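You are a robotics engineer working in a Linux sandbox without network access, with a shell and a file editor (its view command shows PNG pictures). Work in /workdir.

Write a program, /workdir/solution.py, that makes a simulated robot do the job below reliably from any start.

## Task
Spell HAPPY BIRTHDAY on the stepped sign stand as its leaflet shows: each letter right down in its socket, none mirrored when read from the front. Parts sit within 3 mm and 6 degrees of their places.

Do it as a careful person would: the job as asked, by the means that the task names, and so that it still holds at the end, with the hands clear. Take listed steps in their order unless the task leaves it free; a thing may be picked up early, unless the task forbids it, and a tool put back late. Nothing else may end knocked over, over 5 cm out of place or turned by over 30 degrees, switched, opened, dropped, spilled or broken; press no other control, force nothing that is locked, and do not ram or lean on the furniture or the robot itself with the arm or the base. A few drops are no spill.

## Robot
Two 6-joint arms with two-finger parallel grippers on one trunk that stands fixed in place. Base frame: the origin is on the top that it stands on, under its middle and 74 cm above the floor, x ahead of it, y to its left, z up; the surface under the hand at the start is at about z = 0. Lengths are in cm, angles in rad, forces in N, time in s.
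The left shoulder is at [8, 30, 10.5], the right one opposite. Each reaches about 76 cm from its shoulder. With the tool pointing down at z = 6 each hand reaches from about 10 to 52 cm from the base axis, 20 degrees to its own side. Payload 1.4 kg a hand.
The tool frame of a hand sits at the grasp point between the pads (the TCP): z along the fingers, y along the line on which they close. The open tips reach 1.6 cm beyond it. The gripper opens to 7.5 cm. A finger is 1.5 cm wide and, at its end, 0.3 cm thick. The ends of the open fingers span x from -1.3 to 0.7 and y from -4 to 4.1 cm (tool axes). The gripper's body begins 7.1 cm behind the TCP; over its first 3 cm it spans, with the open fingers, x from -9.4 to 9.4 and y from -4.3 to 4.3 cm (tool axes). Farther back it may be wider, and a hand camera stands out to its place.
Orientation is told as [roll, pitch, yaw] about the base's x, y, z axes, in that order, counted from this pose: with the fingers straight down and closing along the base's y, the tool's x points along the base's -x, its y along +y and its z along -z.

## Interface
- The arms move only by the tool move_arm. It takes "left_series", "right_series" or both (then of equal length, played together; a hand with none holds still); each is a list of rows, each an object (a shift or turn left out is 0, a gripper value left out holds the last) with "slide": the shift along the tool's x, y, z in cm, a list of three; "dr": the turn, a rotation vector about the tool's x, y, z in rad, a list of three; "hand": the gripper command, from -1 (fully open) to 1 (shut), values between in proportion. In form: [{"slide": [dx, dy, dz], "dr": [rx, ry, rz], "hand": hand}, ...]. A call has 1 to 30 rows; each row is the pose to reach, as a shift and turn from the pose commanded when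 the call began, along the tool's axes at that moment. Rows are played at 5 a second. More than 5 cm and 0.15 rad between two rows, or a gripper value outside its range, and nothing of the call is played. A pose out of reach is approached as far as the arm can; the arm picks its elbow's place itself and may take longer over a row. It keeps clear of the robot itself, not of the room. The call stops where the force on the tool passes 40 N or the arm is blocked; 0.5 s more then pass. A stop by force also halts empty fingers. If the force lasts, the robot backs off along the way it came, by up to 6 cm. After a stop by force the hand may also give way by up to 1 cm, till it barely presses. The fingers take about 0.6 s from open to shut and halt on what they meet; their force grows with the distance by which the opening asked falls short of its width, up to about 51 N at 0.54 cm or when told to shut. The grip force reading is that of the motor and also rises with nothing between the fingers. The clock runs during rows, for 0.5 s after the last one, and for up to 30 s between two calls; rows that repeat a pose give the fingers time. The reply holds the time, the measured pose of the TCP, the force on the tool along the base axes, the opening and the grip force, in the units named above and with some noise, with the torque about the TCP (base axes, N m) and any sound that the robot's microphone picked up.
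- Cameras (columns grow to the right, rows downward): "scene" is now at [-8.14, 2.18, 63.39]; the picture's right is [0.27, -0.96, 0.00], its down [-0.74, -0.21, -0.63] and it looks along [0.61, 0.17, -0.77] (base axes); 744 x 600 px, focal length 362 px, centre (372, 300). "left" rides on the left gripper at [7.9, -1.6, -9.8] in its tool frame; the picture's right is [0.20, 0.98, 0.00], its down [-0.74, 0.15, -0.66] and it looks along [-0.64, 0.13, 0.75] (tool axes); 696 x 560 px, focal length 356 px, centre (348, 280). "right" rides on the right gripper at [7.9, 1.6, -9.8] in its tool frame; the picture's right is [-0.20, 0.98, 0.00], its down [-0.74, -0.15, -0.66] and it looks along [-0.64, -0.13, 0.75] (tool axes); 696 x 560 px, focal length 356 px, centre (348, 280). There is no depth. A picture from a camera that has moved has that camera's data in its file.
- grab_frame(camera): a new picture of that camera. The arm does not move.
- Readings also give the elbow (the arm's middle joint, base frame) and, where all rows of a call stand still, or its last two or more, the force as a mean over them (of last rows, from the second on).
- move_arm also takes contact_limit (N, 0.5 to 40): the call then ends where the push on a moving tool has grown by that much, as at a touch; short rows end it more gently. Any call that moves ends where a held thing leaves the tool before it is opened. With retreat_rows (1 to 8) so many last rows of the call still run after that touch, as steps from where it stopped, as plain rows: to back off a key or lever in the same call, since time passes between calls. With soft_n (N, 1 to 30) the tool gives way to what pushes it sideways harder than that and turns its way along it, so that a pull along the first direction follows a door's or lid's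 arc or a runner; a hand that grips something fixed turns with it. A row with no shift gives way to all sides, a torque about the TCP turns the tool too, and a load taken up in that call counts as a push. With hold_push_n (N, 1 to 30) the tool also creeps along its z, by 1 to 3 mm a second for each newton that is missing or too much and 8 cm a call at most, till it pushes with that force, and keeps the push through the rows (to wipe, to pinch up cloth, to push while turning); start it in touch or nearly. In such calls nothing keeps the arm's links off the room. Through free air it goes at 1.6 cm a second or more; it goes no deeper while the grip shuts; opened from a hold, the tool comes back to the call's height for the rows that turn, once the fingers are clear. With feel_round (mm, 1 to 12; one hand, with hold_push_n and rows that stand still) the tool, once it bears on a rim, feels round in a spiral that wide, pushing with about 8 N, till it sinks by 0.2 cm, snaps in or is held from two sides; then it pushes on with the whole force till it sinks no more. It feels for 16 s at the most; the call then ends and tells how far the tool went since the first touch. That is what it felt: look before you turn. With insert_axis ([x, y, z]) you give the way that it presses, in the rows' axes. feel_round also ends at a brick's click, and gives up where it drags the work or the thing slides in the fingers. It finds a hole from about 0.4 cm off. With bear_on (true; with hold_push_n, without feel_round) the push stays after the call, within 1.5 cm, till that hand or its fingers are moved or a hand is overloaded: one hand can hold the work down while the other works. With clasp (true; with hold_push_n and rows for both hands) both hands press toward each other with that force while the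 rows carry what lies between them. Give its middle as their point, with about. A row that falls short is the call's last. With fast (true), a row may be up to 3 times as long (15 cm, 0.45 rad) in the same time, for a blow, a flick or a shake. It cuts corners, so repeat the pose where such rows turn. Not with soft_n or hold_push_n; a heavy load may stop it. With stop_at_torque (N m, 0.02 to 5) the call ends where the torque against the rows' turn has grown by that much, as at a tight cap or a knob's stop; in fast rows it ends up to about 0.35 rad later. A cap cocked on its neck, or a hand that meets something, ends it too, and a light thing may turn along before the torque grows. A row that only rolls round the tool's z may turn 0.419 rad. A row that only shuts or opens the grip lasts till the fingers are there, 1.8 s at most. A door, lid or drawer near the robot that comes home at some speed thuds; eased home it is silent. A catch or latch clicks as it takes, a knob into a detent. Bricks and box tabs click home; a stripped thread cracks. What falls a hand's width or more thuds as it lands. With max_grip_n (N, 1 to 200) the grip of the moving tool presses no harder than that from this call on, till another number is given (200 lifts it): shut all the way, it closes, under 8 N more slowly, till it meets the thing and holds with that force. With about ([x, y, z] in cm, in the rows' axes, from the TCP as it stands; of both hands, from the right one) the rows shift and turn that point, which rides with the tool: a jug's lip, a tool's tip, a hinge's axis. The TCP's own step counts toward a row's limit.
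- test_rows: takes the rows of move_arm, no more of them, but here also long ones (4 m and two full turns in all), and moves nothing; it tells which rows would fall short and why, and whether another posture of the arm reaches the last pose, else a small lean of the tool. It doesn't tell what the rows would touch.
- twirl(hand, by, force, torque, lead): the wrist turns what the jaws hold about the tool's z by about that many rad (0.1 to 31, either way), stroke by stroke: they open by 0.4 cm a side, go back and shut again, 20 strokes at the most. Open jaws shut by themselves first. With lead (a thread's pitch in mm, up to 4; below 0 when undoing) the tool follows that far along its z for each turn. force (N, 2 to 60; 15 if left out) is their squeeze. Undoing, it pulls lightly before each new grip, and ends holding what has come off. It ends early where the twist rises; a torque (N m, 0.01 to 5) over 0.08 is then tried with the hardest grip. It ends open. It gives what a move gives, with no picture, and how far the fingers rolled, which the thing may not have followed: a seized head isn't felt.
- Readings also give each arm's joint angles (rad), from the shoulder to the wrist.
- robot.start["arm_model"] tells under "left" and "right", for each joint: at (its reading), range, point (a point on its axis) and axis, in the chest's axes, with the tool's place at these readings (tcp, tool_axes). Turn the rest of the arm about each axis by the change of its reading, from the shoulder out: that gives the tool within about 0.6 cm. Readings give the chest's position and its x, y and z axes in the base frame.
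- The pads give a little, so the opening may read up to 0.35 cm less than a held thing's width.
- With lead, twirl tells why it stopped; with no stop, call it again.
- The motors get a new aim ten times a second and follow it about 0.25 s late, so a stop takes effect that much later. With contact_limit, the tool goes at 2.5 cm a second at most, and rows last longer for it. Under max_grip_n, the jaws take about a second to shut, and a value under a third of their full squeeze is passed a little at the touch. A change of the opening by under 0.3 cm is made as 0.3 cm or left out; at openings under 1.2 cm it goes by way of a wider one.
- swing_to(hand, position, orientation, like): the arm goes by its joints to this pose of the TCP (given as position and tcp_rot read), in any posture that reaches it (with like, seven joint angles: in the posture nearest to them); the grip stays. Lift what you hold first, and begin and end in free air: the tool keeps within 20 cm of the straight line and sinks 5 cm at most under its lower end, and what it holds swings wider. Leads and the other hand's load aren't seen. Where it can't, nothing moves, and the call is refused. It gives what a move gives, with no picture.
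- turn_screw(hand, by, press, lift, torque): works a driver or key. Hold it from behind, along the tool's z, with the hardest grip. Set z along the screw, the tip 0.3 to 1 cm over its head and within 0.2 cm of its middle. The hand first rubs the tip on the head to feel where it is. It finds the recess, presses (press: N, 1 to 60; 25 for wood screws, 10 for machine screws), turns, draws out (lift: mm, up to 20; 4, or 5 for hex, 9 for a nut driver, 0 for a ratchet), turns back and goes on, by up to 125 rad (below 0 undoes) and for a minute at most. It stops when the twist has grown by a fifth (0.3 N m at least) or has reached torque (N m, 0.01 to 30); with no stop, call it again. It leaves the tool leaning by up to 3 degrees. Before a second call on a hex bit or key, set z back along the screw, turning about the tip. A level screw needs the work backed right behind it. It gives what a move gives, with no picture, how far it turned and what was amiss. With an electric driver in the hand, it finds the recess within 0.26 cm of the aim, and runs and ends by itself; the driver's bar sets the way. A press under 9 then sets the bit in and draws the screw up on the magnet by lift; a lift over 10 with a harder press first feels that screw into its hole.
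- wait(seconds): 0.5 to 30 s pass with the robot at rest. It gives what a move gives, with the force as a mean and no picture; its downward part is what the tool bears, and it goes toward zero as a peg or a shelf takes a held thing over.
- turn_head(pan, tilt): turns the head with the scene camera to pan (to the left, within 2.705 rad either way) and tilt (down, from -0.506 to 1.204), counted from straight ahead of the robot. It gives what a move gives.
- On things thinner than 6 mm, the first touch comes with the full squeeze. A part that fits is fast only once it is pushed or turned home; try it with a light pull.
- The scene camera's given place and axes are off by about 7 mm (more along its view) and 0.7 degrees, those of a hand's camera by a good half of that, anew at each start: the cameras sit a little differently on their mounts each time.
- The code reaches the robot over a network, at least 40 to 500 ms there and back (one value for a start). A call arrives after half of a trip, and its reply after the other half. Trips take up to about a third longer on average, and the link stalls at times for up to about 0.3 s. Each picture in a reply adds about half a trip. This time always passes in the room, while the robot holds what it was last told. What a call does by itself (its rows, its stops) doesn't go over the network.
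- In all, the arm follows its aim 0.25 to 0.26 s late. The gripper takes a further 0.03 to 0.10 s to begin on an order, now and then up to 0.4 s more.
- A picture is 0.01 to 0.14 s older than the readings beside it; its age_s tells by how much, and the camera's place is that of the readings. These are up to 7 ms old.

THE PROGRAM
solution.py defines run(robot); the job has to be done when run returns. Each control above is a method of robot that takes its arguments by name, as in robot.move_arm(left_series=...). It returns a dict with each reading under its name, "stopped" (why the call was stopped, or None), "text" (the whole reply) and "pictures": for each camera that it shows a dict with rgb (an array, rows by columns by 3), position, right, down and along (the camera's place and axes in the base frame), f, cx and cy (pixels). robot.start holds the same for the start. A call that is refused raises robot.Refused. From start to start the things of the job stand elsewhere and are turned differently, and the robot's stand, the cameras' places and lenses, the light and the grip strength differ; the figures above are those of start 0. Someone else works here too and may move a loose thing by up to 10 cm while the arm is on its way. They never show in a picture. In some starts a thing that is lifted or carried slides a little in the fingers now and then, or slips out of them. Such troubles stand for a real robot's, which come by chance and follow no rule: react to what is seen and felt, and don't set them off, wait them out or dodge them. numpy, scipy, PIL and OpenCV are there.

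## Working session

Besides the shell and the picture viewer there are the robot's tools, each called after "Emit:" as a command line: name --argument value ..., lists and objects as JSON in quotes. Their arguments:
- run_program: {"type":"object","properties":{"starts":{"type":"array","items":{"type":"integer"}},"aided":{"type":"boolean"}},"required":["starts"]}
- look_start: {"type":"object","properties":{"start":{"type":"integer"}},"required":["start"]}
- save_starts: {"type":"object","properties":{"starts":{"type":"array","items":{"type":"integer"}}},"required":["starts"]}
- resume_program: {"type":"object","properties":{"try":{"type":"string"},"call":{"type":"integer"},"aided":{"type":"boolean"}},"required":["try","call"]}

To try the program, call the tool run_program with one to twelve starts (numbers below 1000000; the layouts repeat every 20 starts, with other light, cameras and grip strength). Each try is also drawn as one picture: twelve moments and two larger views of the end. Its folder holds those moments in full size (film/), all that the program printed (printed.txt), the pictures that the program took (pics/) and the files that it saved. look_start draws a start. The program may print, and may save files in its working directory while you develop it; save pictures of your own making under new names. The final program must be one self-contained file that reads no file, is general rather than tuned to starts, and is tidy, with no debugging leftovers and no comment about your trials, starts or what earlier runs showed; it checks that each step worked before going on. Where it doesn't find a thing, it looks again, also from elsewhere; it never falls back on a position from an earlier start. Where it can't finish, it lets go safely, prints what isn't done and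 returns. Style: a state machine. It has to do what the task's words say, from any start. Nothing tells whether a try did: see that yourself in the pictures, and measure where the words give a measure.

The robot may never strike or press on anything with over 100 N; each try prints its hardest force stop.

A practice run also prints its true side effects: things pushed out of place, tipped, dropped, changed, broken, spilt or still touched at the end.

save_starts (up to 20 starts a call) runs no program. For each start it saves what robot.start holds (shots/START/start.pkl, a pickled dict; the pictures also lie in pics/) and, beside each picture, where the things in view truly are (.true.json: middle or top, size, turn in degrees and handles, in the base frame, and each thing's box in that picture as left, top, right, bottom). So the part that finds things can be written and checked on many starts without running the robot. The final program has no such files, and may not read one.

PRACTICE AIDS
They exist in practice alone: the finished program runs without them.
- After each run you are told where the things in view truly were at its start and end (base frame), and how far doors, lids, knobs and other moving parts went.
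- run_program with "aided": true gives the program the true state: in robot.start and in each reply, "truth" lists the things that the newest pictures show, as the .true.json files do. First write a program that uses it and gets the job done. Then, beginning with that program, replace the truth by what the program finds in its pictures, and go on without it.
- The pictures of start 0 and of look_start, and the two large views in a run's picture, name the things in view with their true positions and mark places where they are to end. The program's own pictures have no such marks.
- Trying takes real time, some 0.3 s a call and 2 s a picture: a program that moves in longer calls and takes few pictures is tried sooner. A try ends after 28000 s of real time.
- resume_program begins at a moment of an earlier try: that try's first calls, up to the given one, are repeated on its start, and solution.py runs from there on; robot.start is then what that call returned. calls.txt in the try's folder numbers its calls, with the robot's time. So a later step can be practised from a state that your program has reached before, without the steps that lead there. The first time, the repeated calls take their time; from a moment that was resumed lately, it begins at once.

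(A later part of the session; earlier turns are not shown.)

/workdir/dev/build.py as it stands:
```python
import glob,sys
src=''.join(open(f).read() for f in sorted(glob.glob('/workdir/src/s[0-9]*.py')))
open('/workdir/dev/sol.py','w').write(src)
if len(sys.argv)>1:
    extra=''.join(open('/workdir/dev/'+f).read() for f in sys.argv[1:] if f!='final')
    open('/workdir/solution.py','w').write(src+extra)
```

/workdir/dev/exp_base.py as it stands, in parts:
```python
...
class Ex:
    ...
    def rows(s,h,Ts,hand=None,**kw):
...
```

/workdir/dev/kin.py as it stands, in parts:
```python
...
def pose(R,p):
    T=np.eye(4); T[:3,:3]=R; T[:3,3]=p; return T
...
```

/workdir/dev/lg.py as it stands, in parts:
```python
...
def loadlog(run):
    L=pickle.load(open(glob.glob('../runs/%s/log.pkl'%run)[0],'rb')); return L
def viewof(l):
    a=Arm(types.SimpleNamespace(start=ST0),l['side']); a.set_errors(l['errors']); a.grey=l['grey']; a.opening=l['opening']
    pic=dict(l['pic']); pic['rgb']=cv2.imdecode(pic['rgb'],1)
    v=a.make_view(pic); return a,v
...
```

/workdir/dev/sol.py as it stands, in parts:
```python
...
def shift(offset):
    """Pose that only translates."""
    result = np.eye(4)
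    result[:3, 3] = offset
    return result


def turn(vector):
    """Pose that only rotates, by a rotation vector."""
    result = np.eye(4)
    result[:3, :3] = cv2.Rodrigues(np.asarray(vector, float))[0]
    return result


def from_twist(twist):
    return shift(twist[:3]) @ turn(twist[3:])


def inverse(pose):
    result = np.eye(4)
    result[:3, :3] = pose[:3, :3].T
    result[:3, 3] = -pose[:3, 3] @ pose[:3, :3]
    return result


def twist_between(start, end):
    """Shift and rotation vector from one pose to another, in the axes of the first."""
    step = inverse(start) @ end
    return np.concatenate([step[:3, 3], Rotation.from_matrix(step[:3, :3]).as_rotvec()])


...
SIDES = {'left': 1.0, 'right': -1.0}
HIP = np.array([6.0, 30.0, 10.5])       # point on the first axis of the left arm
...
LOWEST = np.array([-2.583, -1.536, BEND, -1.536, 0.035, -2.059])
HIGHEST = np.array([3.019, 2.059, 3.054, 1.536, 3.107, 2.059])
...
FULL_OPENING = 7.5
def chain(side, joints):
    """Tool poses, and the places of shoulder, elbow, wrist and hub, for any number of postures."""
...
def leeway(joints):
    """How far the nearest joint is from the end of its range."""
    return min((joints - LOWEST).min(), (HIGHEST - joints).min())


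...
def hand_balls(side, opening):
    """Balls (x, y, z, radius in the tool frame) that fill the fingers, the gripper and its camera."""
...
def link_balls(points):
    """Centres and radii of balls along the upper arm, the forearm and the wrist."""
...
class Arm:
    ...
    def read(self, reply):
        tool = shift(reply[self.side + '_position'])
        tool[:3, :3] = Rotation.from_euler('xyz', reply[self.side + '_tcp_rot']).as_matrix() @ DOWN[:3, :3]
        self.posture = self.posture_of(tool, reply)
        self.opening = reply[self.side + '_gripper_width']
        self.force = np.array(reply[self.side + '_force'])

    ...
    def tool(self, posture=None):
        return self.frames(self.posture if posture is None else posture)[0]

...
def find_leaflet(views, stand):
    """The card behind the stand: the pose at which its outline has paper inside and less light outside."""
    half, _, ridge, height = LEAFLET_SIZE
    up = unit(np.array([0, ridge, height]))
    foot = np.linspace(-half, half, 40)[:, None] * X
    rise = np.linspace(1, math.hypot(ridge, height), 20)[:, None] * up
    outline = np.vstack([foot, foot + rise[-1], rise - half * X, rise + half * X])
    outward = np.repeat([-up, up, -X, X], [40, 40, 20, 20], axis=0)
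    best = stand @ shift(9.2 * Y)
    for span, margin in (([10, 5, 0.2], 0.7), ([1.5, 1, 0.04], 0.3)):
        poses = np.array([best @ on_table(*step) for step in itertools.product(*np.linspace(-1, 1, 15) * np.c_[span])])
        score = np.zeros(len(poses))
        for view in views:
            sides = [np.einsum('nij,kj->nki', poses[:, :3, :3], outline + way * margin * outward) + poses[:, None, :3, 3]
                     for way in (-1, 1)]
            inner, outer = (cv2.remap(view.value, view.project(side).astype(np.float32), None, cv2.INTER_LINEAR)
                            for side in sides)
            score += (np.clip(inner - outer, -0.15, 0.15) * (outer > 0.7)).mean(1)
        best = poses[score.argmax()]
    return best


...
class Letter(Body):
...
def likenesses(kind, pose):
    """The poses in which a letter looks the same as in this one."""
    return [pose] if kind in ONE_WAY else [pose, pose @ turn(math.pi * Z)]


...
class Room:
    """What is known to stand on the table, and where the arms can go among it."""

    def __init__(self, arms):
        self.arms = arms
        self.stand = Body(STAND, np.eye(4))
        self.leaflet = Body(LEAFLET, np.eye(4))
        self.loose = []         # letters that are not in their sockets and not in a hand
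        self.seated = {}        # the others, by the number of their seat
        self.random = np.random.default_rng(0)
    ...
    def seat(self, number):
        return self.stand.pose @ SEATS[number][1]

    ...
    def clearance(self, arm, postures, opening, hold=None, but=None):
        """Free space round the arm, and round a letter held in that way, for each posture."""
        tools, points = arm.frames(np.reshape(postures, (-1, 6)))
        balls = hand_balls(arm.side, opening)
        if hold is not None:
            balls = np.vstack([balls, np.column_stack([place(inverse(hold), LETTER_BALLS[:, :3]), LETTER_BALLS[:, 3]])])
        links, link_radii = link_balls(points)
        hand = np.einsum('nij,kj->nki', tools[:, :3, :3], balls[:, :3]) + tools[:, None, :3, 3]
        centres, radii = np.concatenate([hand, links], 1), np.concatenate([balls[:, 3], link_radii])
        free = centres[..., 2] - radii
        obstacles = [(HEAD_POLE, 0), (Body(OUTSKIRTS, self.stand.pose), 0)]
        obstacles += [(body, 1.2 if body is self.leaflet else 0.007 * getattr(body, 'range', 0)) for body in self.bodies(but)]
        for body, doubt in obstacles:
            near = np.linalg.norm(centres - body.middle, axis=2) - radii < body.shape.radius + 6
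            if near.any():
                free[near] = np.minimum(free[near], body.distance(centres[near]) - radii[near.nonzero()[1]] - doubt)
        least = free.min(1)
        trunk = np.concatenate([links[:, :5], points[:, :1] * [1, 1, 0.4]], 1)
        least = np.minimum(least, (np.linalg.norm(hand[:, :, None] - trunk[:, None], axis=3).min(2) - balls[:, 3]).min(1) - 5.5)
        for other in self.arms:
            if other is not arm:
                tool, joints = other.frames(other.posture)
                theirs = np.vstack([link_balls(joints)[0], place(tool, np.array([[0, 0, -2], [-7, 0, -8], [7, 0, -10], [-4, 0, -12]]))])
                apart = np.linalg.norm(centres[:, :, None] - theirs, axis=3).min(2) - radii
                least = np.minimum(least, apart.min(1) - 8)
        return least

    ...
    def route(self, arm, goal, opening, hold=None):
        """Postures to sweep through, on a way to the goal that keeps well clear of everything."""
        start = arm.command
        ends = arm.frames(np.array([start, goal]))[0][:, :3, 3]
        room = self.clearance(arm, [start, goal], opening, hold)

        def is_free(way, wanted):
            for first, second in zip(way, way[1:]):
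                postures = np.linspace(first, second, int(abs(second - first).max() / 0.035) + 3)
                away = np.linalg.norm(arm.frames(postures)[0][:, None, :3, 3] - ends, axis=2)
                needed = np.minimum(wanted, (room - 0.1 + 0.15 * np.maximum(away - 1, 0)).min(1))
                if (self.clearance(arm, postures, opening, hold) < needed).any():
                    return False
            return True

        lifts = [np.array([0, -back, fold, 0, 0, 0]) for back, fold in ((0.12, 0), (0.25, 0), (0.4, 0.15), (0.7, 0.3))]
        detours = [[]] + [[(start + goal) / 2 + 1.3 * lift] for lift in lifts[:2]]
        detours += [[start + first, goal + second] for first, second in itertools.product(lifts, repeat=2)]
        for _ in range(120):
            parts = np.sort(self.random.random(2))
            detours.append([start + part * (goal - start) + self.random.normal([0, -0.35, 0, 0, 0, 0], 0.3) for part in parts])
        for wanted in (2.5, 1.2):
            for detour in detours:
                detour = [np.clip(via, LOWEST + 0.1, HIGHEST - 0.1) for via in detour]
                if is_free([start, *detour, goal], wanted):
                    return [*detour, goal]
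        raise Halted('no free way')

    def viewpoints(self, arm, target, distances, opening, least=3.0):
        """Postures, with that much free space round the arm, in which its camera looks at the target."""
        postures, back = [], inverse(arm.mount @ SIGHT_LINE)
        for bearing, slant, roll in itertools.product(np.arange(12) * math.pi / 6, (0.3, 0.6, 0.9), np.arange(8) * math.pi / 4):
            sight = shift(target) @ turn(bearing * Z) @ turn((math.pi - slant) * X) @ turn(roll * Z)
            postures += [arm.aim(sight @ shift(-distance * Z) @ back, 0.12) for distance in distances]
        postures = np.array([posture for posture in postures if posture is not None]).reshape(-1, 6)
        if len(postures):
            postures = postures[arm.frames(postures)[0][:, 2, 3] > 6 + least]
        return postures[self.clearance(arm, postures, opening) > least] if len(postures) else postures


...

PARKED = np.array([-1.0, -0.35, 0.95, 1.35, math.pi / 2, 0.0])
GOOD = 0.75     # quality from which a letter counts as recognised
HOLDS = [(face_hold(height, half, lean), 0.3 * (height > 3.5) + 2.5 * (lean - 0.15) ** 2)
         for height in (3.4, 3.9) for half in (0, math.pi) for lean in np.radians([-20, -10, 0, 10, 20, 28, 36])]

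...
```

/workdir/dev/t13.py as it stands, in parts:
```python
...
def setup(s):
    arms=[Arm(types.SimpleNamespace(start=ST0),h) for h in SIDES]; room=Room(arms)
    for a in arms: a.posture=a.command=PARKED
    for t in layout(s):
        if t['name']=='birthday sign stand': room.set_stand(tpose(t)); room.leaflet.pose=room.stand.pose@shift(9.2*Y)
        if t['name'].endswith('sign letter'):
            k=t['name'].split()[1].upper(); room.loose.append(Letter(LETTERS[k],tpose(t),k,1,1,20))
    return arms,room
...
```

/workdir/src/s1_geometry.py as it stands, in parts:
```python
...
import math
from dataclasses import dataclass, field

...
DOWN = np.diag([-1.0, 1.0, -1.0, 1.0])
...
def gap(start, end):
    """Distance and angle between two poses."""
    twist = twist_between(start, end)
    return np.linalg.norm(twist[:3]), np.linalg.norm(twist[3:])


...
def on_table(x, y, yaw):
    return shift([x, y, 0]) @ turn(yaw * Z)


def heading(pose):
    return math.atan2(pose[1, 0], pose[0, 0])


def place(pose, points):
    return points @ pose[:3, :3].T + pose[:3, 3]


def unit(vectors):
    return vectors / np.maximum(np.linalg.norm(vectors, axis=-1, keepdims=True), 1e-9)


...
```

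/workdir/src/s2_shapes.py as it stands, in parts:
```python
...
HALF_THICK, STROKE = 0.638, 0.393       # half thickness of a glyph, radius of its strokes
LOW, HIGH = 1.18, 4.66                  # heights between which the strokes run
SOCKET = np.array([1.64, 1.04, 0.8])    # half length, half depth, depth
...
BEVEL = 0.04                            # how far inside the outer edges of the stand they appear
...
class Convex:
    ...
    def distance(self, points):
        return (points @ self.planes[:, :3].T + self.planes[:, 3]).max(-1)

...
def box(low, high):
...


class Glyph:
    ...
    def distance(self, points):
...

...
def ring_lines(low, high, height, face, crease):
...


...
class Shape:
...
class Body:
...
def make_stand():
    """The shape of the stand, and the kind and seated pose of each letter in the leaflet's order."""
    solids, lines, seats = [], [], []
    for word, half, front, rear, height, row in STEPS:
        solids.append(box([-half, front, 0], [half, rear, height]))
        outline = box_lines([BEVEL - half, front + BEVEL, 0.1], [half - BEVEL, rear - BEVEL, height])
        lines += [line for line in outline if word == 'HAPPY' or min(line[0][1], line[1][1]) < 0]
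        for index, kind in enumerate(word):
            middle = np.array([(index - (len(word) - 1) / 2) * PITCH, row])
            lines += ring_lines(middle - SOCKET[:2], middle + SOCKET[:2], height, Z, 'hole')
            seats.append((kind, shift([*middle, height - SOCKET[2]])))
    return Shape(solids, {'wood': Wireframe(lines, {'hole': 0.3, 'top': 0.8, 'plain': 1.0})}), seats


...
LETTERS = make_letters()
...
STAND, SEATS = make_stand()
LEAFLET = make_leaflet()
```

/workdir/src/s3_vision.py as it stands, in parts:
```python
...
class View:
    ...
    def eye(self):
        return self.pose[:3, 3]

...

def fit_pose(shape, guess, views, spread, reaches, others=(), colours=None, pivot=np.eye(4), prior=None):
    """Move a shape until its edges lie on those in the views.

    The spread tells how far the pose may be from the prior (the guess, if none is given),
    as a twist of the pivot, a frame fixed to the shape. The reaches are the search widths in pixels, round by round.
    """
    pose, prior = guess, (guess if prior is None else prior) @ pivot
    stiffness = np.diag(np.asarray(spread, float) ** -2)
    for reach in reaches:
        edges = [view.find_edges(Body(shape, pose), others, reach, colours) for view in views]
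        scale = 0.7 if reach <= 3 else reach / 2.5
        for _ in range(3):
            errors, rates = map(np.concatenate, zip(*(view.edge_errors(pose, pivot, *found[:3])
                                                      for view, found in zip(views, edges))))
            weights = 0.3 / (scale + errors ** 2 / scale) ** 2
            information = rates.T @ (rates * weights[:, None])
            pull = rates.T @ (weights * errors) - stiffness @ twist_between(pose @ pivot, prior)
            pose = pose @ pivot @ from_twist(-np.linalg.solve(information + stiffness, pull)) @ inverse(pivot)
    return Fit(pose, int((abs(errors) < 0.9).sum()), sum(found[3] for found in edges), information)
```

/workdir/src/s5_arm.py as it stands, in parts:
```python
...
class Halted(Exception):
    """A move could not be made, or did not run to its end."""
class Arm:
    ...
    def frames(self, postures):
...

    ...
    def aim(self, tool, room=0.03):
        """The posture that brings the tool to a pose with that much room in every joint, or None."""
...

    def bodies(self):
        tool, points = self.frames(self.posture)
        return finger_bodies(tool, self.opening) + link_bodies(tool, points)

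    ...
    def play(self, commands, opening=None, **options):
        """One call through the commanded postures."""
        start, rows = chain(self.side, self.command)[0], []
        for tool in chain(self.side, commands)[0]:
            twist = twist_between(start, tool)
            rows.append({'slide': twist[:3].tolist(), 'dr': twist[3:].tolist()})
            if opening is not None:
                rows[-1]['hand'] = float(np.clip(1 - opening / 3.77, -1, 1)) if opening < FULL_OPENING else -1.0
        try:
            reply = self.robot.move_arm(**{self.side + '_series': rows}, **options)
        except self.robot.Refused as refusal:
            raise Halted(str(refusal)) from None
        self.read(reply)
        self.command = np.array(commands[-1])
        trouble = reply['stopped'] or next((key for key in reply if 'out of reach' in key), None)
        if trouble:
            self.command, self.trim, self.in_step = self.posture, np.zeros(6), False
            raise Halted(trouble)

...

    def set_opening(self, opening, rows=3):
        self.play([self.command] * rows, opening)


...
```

```bash
cd /workdir; python - <<'E'
p='src/s3_vision.py'; s=open(p).read()
s=s.replace("colours=None, pivot=np.eye(4), prior=None):","colours=None, pivot=np.eye(4), prior=None, focus=np.inf):")
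s=s.replace("""The reaches are the search widths in pixels, round by round.
""","""The reaches are the search widths in pixels,
    round by round. Edges farther from the pivot than the focus count less.
""")
s=s.replace("""        scale = 0.7 if reach <= 3 else reach / 2.5
""","""        scale = 0.7 if reach <= 3 else reach / 2.5
        remote = np.linalg.norm(np.vstack([found[0] for found in edges]) - pivot[:3, 3], axis=1) / focus
""")
s=s.replace("weights = 0.3 / (scale + errors ** 2 / scale) ** 2","weights = 0.3 / (scale + errors ** 2 / scale) ** 2 / (1 + remote ** 2)")
open(p,'w').write(s)
E
cd dev; python build.py; cat > t11.py <<'E'
from lg import *
import copy
L=[l for l in loadlog('011_start3') if l['state'] in ('over','pushed','hover')]
V=[viewof(l) for l in L]; seat=SEATS[0][1]@turn(math.pi*Z)
H=[]
for l,(a,v) in zip(L,V):
    f=fit_pose(LETTERS['H'],a.tool()@inverse(l['hold']),[v],[.3,.3,.3,.02,.03,.02],(6,4,3,3),pivot=l['hold'])
    if l['state']=='over': H.append(twist_between(L[0]['hold'],inverse(f.pose)@a.tool()))
hold=L[0]['hold']@from_twist(np.mean(H,0)); print(np.std(H,0),twist_between(L[0]['errand'][2],hold))
for sx,sy in ((1.64,1.04),(1.67,1.07)):
  sol.SOCKET=np.array([sx,sy,.8]); S=make_stand()[0]
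  for focus,tilt,reaches in ((np.inf,.02,(6,4,3,3,3)),(6,.02,(6,4,3,3,3)),(3,.005,(6,4,3,3,3)),(6,.005,(8,6,4,4)),(3,.005,(8,6,4,4)),(3,.002,(8,6,4,4)),(6,.002,(8,6,5,5))):
    R=[];Sd=[];Rim=[]
    for l,(a,v) in zip(L,V):
        hp=a.tool()@inverse(hold); held=[Body(LETTERS['H'],hp)]
        g=fit_pose(S,shift(-0.1*Z)@l['stand'],[v],[.3,.3,.3,tilt,tilt,.01],reaches,held,pivot=seat@shift(.8*Z),focus=focus)
        if l['state']=='over': R.append(twist_between(l['stand']@seat,g.pose@seat))
        if l['n'] in(153,161,169,180): Sd.append(twist_between(g.pose@seat,hp))
        if l['n'] in(81,116,134,143): Rim.append(twist_between(g.pose@seat,hp)[2])
    print(sx,focus,tilt,reaches,'\n  over',np.mean(R,0),np.std(R,0)[:4],'\n  seated',np.mean(Sd,0),np.std(Sd,0)[:3],'rim',np.mean(Rim).round(3))
E
python t11.py
```

```text
[0.005 0.003 0.011 0.003 0.003 0.002] [ 0.311 -0.094 -0.212 -0.017 -0.02   0.005]
1.64 inf 0.02 (6, 4, 3, 3, 3) 
  over [-0.049  0.008 -0.128  0.001  0.     0.   ] [0.041 0.034 0.04  0.007] 
  seated [-0.144  0.026 -0.022 -0.01   0.008  0.017] [0.009 0.019 0.032] rim 0.784
1.64 6 0.02 (6, 4, 3, 3, 3) 
  over [-0.065  0.002 -0.137  0.002 -0.001 -0.   ] [0.046 0.038 0.046 0.007] 
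  seated [-0.151  0.032 -0.02  -0.011  0.008  0.017] [0.012 0.018 0.033] rim 0.782
1.64 3 0.005 (6, 4, 3, 3, 3) 
  over [-0.072  0.006 -0.129  0.    -0.    -0.001] [0.035 0.025 0.017 0.001] 
  seated [-0.161  0.021 -0.047 -0.006  0.007  0.016] [0.023 0.017 0.049] rim 0.762
1.64 6 0.005 (8, 6, 4, 4) 
  over [-0.065  0.004 -0.126  0.    -0.    -0.   ] [0.031 0.022 0.011 0.001] 
  seated [-0.151  0.016 -0.05  -0.006  0.008  0.016] [0.015 0.013 0.039] rim 0.766
1.64 3 0.005 (8, 6, 4, 4) 
  over [-0.068  0.005 -0.124  0.    -0.    -0.   ] [0.027 0.022 0.013 0.   ] 
  seated [-0.164  0.017 -0.058 -0.005  0.008  0.016] [0.02  0.012 0.042] rim 0.765
1.64 3 0.002 (8, 6, 4, 4) 
  over [-0.068  0.004 -0.124  0.    -0.    -0.   ] [0.027 0.022 0.012 0.   ] 
  seated [-0.163  0.015 -0.059 -0.005  0.008  0.016] [0.019 0.012 0.041] rim 0.764
1.64 6 0.002 (8, 6, 5, 5) 
  over [-0.063  0.004 -0.123  0.    -0.    -0.   ] [0.03  0.022 0.011 0.   ] 
  seated [-0.155  0.014 -0.057 -0.005  0.008  0.016] [0.015 0.012 0.041] rim 0.762
1.67 inf 0.02 (6, 4, 3, 3, 3) 
  over [-0.067  0.005 -0.143  0.001  0.001  0.   ] [0.038 0.026 0.037 0.005] 
  seated [-0.115  0.031 -0.003 -0.01   0.009  0.017] [0.009 0.017 0.033] rim 0.785
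1.67 6 0.02 (6, 4, 3, 3, 3) 
  over [-0.074  0.013 -0.128 -0.001 -0.001 -0.   ] [0.036 0.035 0.046 0.007] 
  seated [-0.126  0.033 -0.008 -0.01   0.008  0.016] [0.011 0.018 0.032] rim 0.747
1.67 3 0.005 (6, 4, 3, 3, 3) 
  over [-0.087  0.007 -0.139 -0.    -0.    -0.   ] [0.04  0.023 0.012 0.001] 
  seated [-0.138  0.019 -0.032 -0.006  0.008  0.016] [0.012 0.013 0.039] rim 0.777
1.67 6 0.005 (8, 6, 4, 4) 
  over [-0.079  0.007 -0.134 -0.    -0.    -0.   ] [0.032 0.022 0.011 0.001] 
  seated [-0.13   0.013 -0.036 -0.006  0.008  0.016] [0.013 0.012 0.04 ] rim 0.779
1.67 3 0.005 (8, 6, 4, 4) 
  over [-0.084  0.008 -0.128 -0.    -0.    -0.   ] [0.031 0.022 0.011 0.   ] 
  seated [-0.146  0.014 -0.047 -0.005  0.008  0.015] [0.017 0.012 0.043] rim 0.774
1.67 3 0.002 (8, 6, 4, 4) 
  over [-0.084  0.007 -0.13  -0.    -0.    -0.   ] [0.031 0.022 0.01  0.   ] 
  seated [-0.147  0.014 -0.048 -0.005  0.008  0.015] [0.018 0.012 0.043] rim 0.775
1.67 6 0.002 (8, 6, 5, 5) 
  over [-0.077  0.006 -0.133 -0.    -0.    -0.   ] [0.03  0.022 0.01  0.   ] 
  seated [-0.135  0.012 -0.045 -0.005  0.008  0.016] [0.016 0.013 0.044] rim 0.775
```

```bash
cd /workdir; python - <<'E'
p='src/s3_vision.py'; s=open(p).read()
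s=s.replace(", prior=None, focus=np.inf):",", prior=None):")
s=s.replace("""The reaches are the search widths in pixels,
    round by round. Edges farther from the pivot than the focus count less.
""","""
    The reaches are the search widths in pixels, round by round.
""").replace("to the shape. \n","to the shape.\n")
s=s.replace("""        remote = np.linalg.norm(np.vstack([found[0] for found in edges]) - pivot[:3, 3], axis=1) / focus
""","")
s=s.replace(" / (1 + remote ** 2)","")
open(p,'w').write(s)
p='src/s2_shapes.py'; s=open(p).read()
s=s.replace("ring_lines(middle - SOCKET[:2], middle + SOCKET[:2], height, Z, 'hole')","ring_lines(middle - SOCKET[:2] - BEVEL / 2, middle + SOCKET[:2] + BEVEL / 2, height, Z, 'hole')")
open(p,'w').write(s)

p='src/s5_arm.py'; s=open(p).read()
s=s.replace('''    def bodies(self):
''','''    def ease(self, tool, most, about=1.6):
        """The pose, leant outward about a point on the tool's z by as little as the wrist needs; or None."""
        pivot = shift(place(tool, about * Z))
        axis = unit(np.cross(tool[:3, 3] - HIP * [1, SIDES[self.side], 1], Z))
        for angle in np.linspace(0, most, 5):
            leant = pivot @ turn(angle * axis) @ inverse(pivot) @ tool
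            if self.aim(leant, 0.04) is not None:
                return leant
        return None

    def bodies(self):
''')
s=s.replace('''        start, rows = chain(self.side, self.command)[0], []
        for tool in chain(self.side, commands)[0]:
            twist = twist_between(start, tool)
            rows.append({'slide': twist[:3].tolist(), 'dr': twist[3:].tolist()})
            if opening is not None:
                rows[-1]['hand'] = float(np.clip(1 - opening / 3.77, -1, 1)) if opening < FULL_OPENING else -1.0
''','''        start, rows = chain(self.side, self.command)[0], []
        for tool in chain(self.side, commands)[0]:
            twist = twist_between(start, tool)
            rows.append({'slide': twist[:3].tolist(), 'dr': twist[3:].tolist()})
            if opening is not None:
                rows[-1]['hand'] = float(np.clip(1 - opening / 3.77, -1, 1)) if opening < FULL_OPENING else -1.0
''')
s=s.replace('''    def set_opening(self, opening, rows=3):
''','''    def feel_in(self):
        """Press down lightly and circle until what the hand holds sinks into a hole."""
        downward = -chain(self.side, self.command)[0][2, :3]
        try:
            self.play([self.command] * 5, hold_push_n=8, feel_round=4, insert_axis=downward.tolist())
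        except Halted:
            pass
        self.command, self.trim, self.in_step = self.posture, np.zeros(6), False

    def relax(self):
        """Stop pressing on what the hand has run up against."""
        self.play([np.clip(self.posture + self.trim, LOWEST + 0.002, HIGHEST - 0.002)] * 2)

    def set_opening(self, opening, rows=3):
''')
open(p,'w').write(s)
E
cat > src/s7_planning.py <<'E'


# ---------------------------------------------------------------- planning

HEAD_POLE = Body(Shape([box([-12, -8, 0], [8, 8, 70])]), np.eye(4))
# The strips beside the work and behind it, in the stand's frame, are left to whatever else is kept there.
OUTSKIRTS = Shape([box([43, 9, 0], [90, 40, 28]), box([-90, 9, 0], [-46, 40, 28])])
LETTER_HEIGHT = HIGH + STROKE
LETTER_BALLS = np.array([(x, y, z, 0) for x in (-1.6, 0, 1.6) for y in (-1, 0, 1) for z in (0, 1)]
                        + [(x, 0, z, 0.7) for x in (-0.8, 0.8) for z in (1.7, 3, 4.4)])
SIGHT_LINE = turn(0.4 * X)      # from a hand's camera to the middle of the picture above the fingers
# Heights of the poses on the way up from a letter or a seat, and how far the hand may lean outward there.
RISES = ((0, 0.04), (1.3, 0.06), (2.5, 0.14), (3.8, 0.24), (5.0, 0.34), (6.5, 0.44))


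@dataclass(eq=False)
class Grip:
    """A way of holding a letter."""
    hold: np.ndarray        # pose of the tool in the letter's frame
    width: float            # of the letter between the pads
    cost: float

    @property
    def wide(self):
        """Opening with which the fingers come down round the letter."""
        return round(self.width + 1.7, 1)

    @property
    def loose(self):
        """Opening with which they let it go."""
        return round(self.width + 1.0, 1)


def make_grip(height, yaw, lean, depth, width, cost):
    """The camera's side is lower by lean, and the letter's axis crosses the pads at that depth beyond the TCP."""
    hold = shift(height * Z) @ turn(yaw * Z) @ turn(-lean * Y) @ DOWN @ shift([0.3 - 0.3 * depth, 0, -depth])
    return Grip(hold, width, cost)


FACE_GRIPS = [make_grip(height, yaw, lean, 0, 2 * HALF_THICK, 0.3 * (height > 3.5) + 2.5 * (lean - 0.2) ** 2)
              for height in (3.4, 3.9) for yaw in (0, math.pi) for lean in np.radians([-20, -10, 0, 10, 20, 28, 36])]


@dataclass
class Station:
    """Poses of the tool from a letter, or its place, up to the gate in free air."""
    way: list
    cost: float

    @property
    def gate(self):
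        return self.way[-1]


@dataclass
class Errand:
    """One letter taken by one arm to a seat, or to a spot on the table if seat is None."""
    letter: Letter
    arm: Arm
    grip: Grip
    target: np.ndarray      # pose of the letter in the stand's frame
    seat: int
    cost: float


class Room:
    """What is known to stand on the table, and where the arms can go among it."""

    def __init__(self, arms):
        self.arms = arms
        self.stand = Body(STAND, np.eye(4))
        self.leaflet = Body(LEAFLET, np.eye(4))
        self.loose = []         # letters that are not in their sockets and not in a hand
        self.seated = {}        # the others, by the number of their seat
        self.random = np.random.default_rng(0)

    def set_stand(self, pose):
        pose = on_table(*pose[:2, 3], heading(pose))
        for letter in self.seated.values():
            letter.pose = pose @ inverse(self.stand.pose) @ letter.pose
        self.stand.pose = pose

    def seat(self, number):
        return self.stand.pose @ SEATS[number][1]

    def bodies(self, but=None):
        return [body for body in (self.stand, self.leaflet, *self.seated.values(), *self.loose) if body is not but]

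    def missing(self):
        kinds = [kind for number, (kind, _) in enumerate(SEATS) if number not in self.seated]
        for letter in self.loose:
            if letter.kind in kinds:
                kinds.remove(letter.kind)
        return kinds

    def clearance(self, arm, postures, opening, hold=None, but=None, floor=0.0):
        """Free space round the arm, and round a letter held in that way, for each posture."""
        tools, points = arm.frames(np.reshape(postures, (-1, 6)))
        balls = hand_balls(arm.side, round(opening, 1))
        if hold is not None:
            balls = np.vstack([balls, np.column_stack([place(inverse(hold), LETTER_BALLS[:, :3]), LETTER_BALLS[:, 3]])])
        links, link_radii = link_balls(points)
        hand = np.einsum('nij,kj->nki', tools[:, :3, :3], balls[:, :3]) + tools[:, None, :3, 3]
        centres, radii = np.concatenate([hand, links], 1), np.concatenate([balls[:, 3], link_radii])
        free = centres[..., 2] - radii
        free[:, :len(balls)] -= floor
        obstacles = [(HEAD_POLE, 0), (Body(OUTSKIRTS, self.stand.pose), 0)]
        obstacles += [(body, 1.2 if body is self.leaflet else 0.007 * getattr(body, 'range', 0)) for body in self.bodies(but)]
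        for body, doubt in obstacles:
            near = np.linalg.norm(centres - body.middle, axis=2) - radii < body.shape.radius + 6
            if near.any():
                free[near] = np.minimum(free[near], body.distance(centres[near]) - radii[near.nonzero()[1]] - doubt)
        least = free.min(1)
        trunk = np.concatenate([links[:, :5], points[:, :1] * [1, 1, 0.4]], 1)
        least = np.minimum(least, (np.linalg.norm(hand[:, :, None] - trunk[:, None], axis=3).min(2) - balls[:, 3]).min(1) - 5.5)
        for other in self.arms:
            if other is not arm:
                tool, joints = other.frames(other.posture if floor else PARKED)
                theirs = np.vstack([link_balls(joints)[0], place(tool, np.array([[0, 0, -2], [-7, 0, -8], [7, 0, -10], [-4, 0, -12]]))])
                apart = np.linalg.norm(centres[:, :, None] - theirs, axis=3).min(2) - radii
                least = np.minimum(least, apart.min(1) - 8)
        return least

    def station(self, arm, pose, grip, opening, but=None, least=0.08):
        """The way between free air and a letter at that pose, held by that grip; None if there is none."""
        way = []
        for rise, lean in RISES:
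            tool = arm.ease(shift(rise * Z) @ pose @ grip.hold, lean)
            if tool is None:
                break
            way.append(tool)
        if len(way) < 4:
            return None
        postures = np.array([arm.aim(tool) for tool in way])
        if abs(np.diff(postures, axis=0)).max() > 0.5:
            return None
        tight = min(self.clearance(arm, postures[:-1], width, but=but).min() for width in (grip.width, opening))
        if tight < least or self.clearance(arm, postures[-1], opening, grip.hold, but)[0] < least + 0.4:
            return None
        leans = [gap(way[0], way[-1])[1], 10 * gap(pose @ grip.hold, way[1])[1]]
        return Station(way, 2 * max(0.7 - tight, 0) + 3 * max(0.25 - leeway(postures[0]), 0) + sum(leans) + len(RISES) - len(way))

    def pickups(self, letter, grips):
        """Each arm and grip by which a letter can be taken where it is, cheapest first."""
        stations = [(arm, grip, self.station(arm, letter.pose, grip, grip.wide, letter))
                    for arm, grip in itertools.product(self.arms, grips)]
        return sorted(((arm, grip, grip.cost + station.cost) for arm, grip, station in stations if station),
                      key=lambda each: each[2])

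    def deliveries(self, letter, number):
        """Each way of putting a letter into a seat, wherever it comes from."""
        errands = []
        for arm, grip, target in itertools.product(self.arms, FACE_GRIPS, likenesses(letter.kind, SEATS[number][1])):
            station = self.station(arm, self.stand.pose @ target, grip, grip.loose, letter)
            if station:
                hidden = number - 1 in self.seated and SEATS[number - 1][1][2, 3] == target[2, 3] and (target @ grip.hold)[0, 0] < 0
                errands.append(Errand(letter, arm, grip, target, number, grip.cost + 1.5 * station.cost + 0.4 * hidden))
        return sorted(errands, key=lambda errand: errand.cost)

    def spots(self, letter, rests, count):
        """Poses on free parts of the table, in the stand's frame, in which a letter could be left."""
        others = np.array([other.middle[:2] for other in self.loose if other is not letter] + [[6, 30], [6, -30], [0, 0]])
        spacing = np.append(np.full(len(others) - 3, 7.0), [15, 15, 15])
        for _ in range(count):
            x, y, yaw = self.random.uniform([-34, -25, 0], [34, 4, 2 * math.pi])
            spot = on_table(x, y, yaw) @ rests[self.random.integers(len(rests))]
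            middle = place(self.stand.pose @ spot, letter.shape.middle)
            if (y < -11 or abs(x) > 23) and (np.linalg.norm(others - middle[:2], axis=1) > spacing).all():
                yield spot

    def relay(self, letter, pickups, rests, onward=None):
        """An errand to a spot on the table; onward tells the cost of going on from a pose, or None if it can't."""
        errands = []
        for spot in self.spots(letter, rests, 600):
            pose = self.stand.pose @ spot
            stations = ((arm, grip, cost, self.station(arm, pose, grip, grip.loose, letter)) for arm, grip, cost in pickups[:12])
            arm, grip, cost, station = next((each for each in stations if each[3]), [None] * 4)
            further = station and (onward(pose) if onward else 0.0)
            if further is not None:
                errands.append(Errand(letter, arm, grip, spot, None, cost + station.cost + further))
            if len(errands) == 8:
                break
        return min(errands, key=lambda errand: errand.cost, default=None)

    def plan(self, letter, number):
        """The first errand on a letter's way to its seat, or None."""
        def onward(pose):
            for errand in deliveries[:16]:
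                station = self.station(errand.arm, pose, errand.grip, errand.grip.wide, letter, least=0.6)
                if station:
                    return errand.cost + station.cost
            return None

        deliveries = self.deliveries(letter, number)
        if not deliveries:
            return None
        pickups = self.pickups(letter, FACE_GRIPS)
        errands = [replace(errand, cost=errand.cost + cost - grip.cost)
                   for errand in deliveries for arm, grip, cost in pickups if errand.arm is arm and errand.grip is grip]
        best = min(errands, key=lambda errand: errand.cost, default=None)
        if best is None or best.cost > deliveries[0].cost + DETOUR:
            relay = self.relay(letter, pickups, [np.eye(4)], onward)
            if relay and (best is None or relay.cost + DETOUR < best.cost):
                return replace(relay, cost=relay.cost + DETOUR)
        return best

    def route(self, arm, goal, opening, hold=None):
        """Postures to sweep through, on a way to the goal that keeps clear of everything and above the letters."""
        start = arm.command
        ends = arm.frames(np.array([start, goal]))[0][:, :3, 3]
        room = self.clearance(arm, [start, goal], opening, hold, floor=LETTER_HEIGHT)

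        def is_free(way, wanted):
            for first, second in zip(way, way[1:]):
                postures = np.linspace(first, second, int(abs(second - first).max() / 0.035) + 3)
                away = np.linalg.norm(arm.frames(postures)[0][:, None, :3, 3] - ends, axis=2)
                needed = np.minimum(wanted, (room - 0.1 + 0.15 * np.maximum(away - 1, 0)).min(1))
                if (self.clearance(arm, postures, opening, hold, floor=LETTER_HEIGHT) < needed).any():
                    return False
            return True

        lifts = [np.array([0, -back, fold, 0, 0, 0]) for back, fold in ((0.12, 0), (0.25, 0), (0.4, 0.15), (0.7, 0.3))]
        detours = [[]] + [[(start + goal) / 2 + 1.3 * lift] for lift in lifts[:2]]
        detours += [[start + first, goal + second] for first, second in itertools.product(lifts, repeat=2)]
        for _ in range(120):
            parts = np.sort(self.random.random(2))
            detours.append([start + part * (goal - start) + self.random.normal([0, -0.35, 0, 0, 0, 0], 0.3) for part in parts])
        for wanted in (2.0, 1.0):
            for detour in detours:
                detour = [np.clip(via, LOWEST + 0.1, HIGHEST - 0.1) for via in detour]
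                if is_free([start, *detour, goal], wanted):
                    return [*detour, goal]
        raise Halted('no free way')

    def viewpoints(self, arm, target, distances, least=3.0, slants=(0.3, 0.6, 0.9)):
        """Postures, with that much free space round the arm, in which its camera looks at the target."""
        postures, back = [], inverse(arm.mount @ SIGHT_LINE)
        for bearing, slant, roll in itertools.product(np.arange(12) * math.pi / 6, slants, np.arange(8) * math.pi / 4):
            sight = shift(target) @ turn(bearing * Z) @ turn((math.pi - slant) * X) @ turn(roll * Z)
            postures += [arm.aim(sight @ shift(-distance * Z) @ back, 0.12) for distance in distances]
        postures = np.array([posture for posture in postures if posture is not None]).reshape(-1, 6)
        if len(postures):
            postures = postures[arm.frames(postures)[0][:, 2, 3] > 6 + least]
        return postures[self.clearance(arm, postures, FULL_OPENING) > least] if len(postures) else postures
E
python - <<'E'
p='/workdir/src/s7_planning.py'; s=open(p).read()
s=s.replace("RISES = ((0,","PARKED = np.array([-1.0, -0.35, 0.95, 1.35, math.pi / 2, 0.0])\nDETOUR = 2.0                    # cost of setting a letter down and taking it anew\nRISES = ((0,")
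s=s.replace("""# Heights of the poses on the way up from a letter or a seat, and how far the hand may lean outward there.
PARKED = np.array([-1.0, -0.35, 0.95, 1.35, math.pi / 2, 0.0])
DETOUR = 2.0                    # cost of setting a letter down and taking it anew
""","""PARKED = np.array([-1.0, -0.35, 0.95, 1.35, math.pi / 2, 0.0])
DETOUR = 2.0                    # cost of setting a letter down and taking it anew
# Heights of the poses on the way up from a letter or a seat, and how far the hand may lean outward there.
""")
open(p,'w').write(s)
p='/workdir/src/s1_geometry.py'; s=open(p).read()
s=s.replace("import dataclass, field","import dataclass, field, replace")
open(p,'w').write(s)
E
cd dev; python build.py; cat > t14.py <<'E'
from t13 import *
import time
for s in range(20):
    arms,room=setup(s); out=[]; t0=time.time()
    for n,(kind,seat) in enumerate(SEATS):
        if not any(l.kind==kind for l in room.loose): room.seated[n]=Letter(LETTERS[kind],room.seat(n),kind,1,1,0); out.append(kind+'?'); continue
        for k in range(3):
            E=[e for e in (room.plan(l,n) for l in room.loose if l.kind==kind) if e]
            if not E: out.append(kind+'!!!'); break
            e=min(E,key=lambda e:e.cost); e.letter.pose=room.stand.pose@e.target
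            if e.seat is None: out.append('~'+e.arm.side[0]); continue
            room.loose.remove(e.letter); room.seated[n]=e.letter; e.letter.range=0; out.append('%s%s%.1f'%(kind,e.arm.side[0],e.cost)); break
    print(s,' '.join(out),round(time.time()-t0))
E
python t14.py
```

```text
Traceback (most recent call last):
  File "/workdir/dev/t14.py", line 1, in <module>
    from t13 import *
  File "/workdir/dev/t13.py", line 1, in <module>
    from lg import *
  File "/workdir/dev/lg.py", line 2, in <module>
    from sol import *
  File "/workdir/dev/sol.py", line 1281, in <module>
    HOLDS = [(face_hold(height, half, lean), 0.3 * (height > 3.5) + 2.5 * (lean - 0.15) ** 2)
              ^^^^^^^^^
NameError: name 'face_hold' is not defined
```

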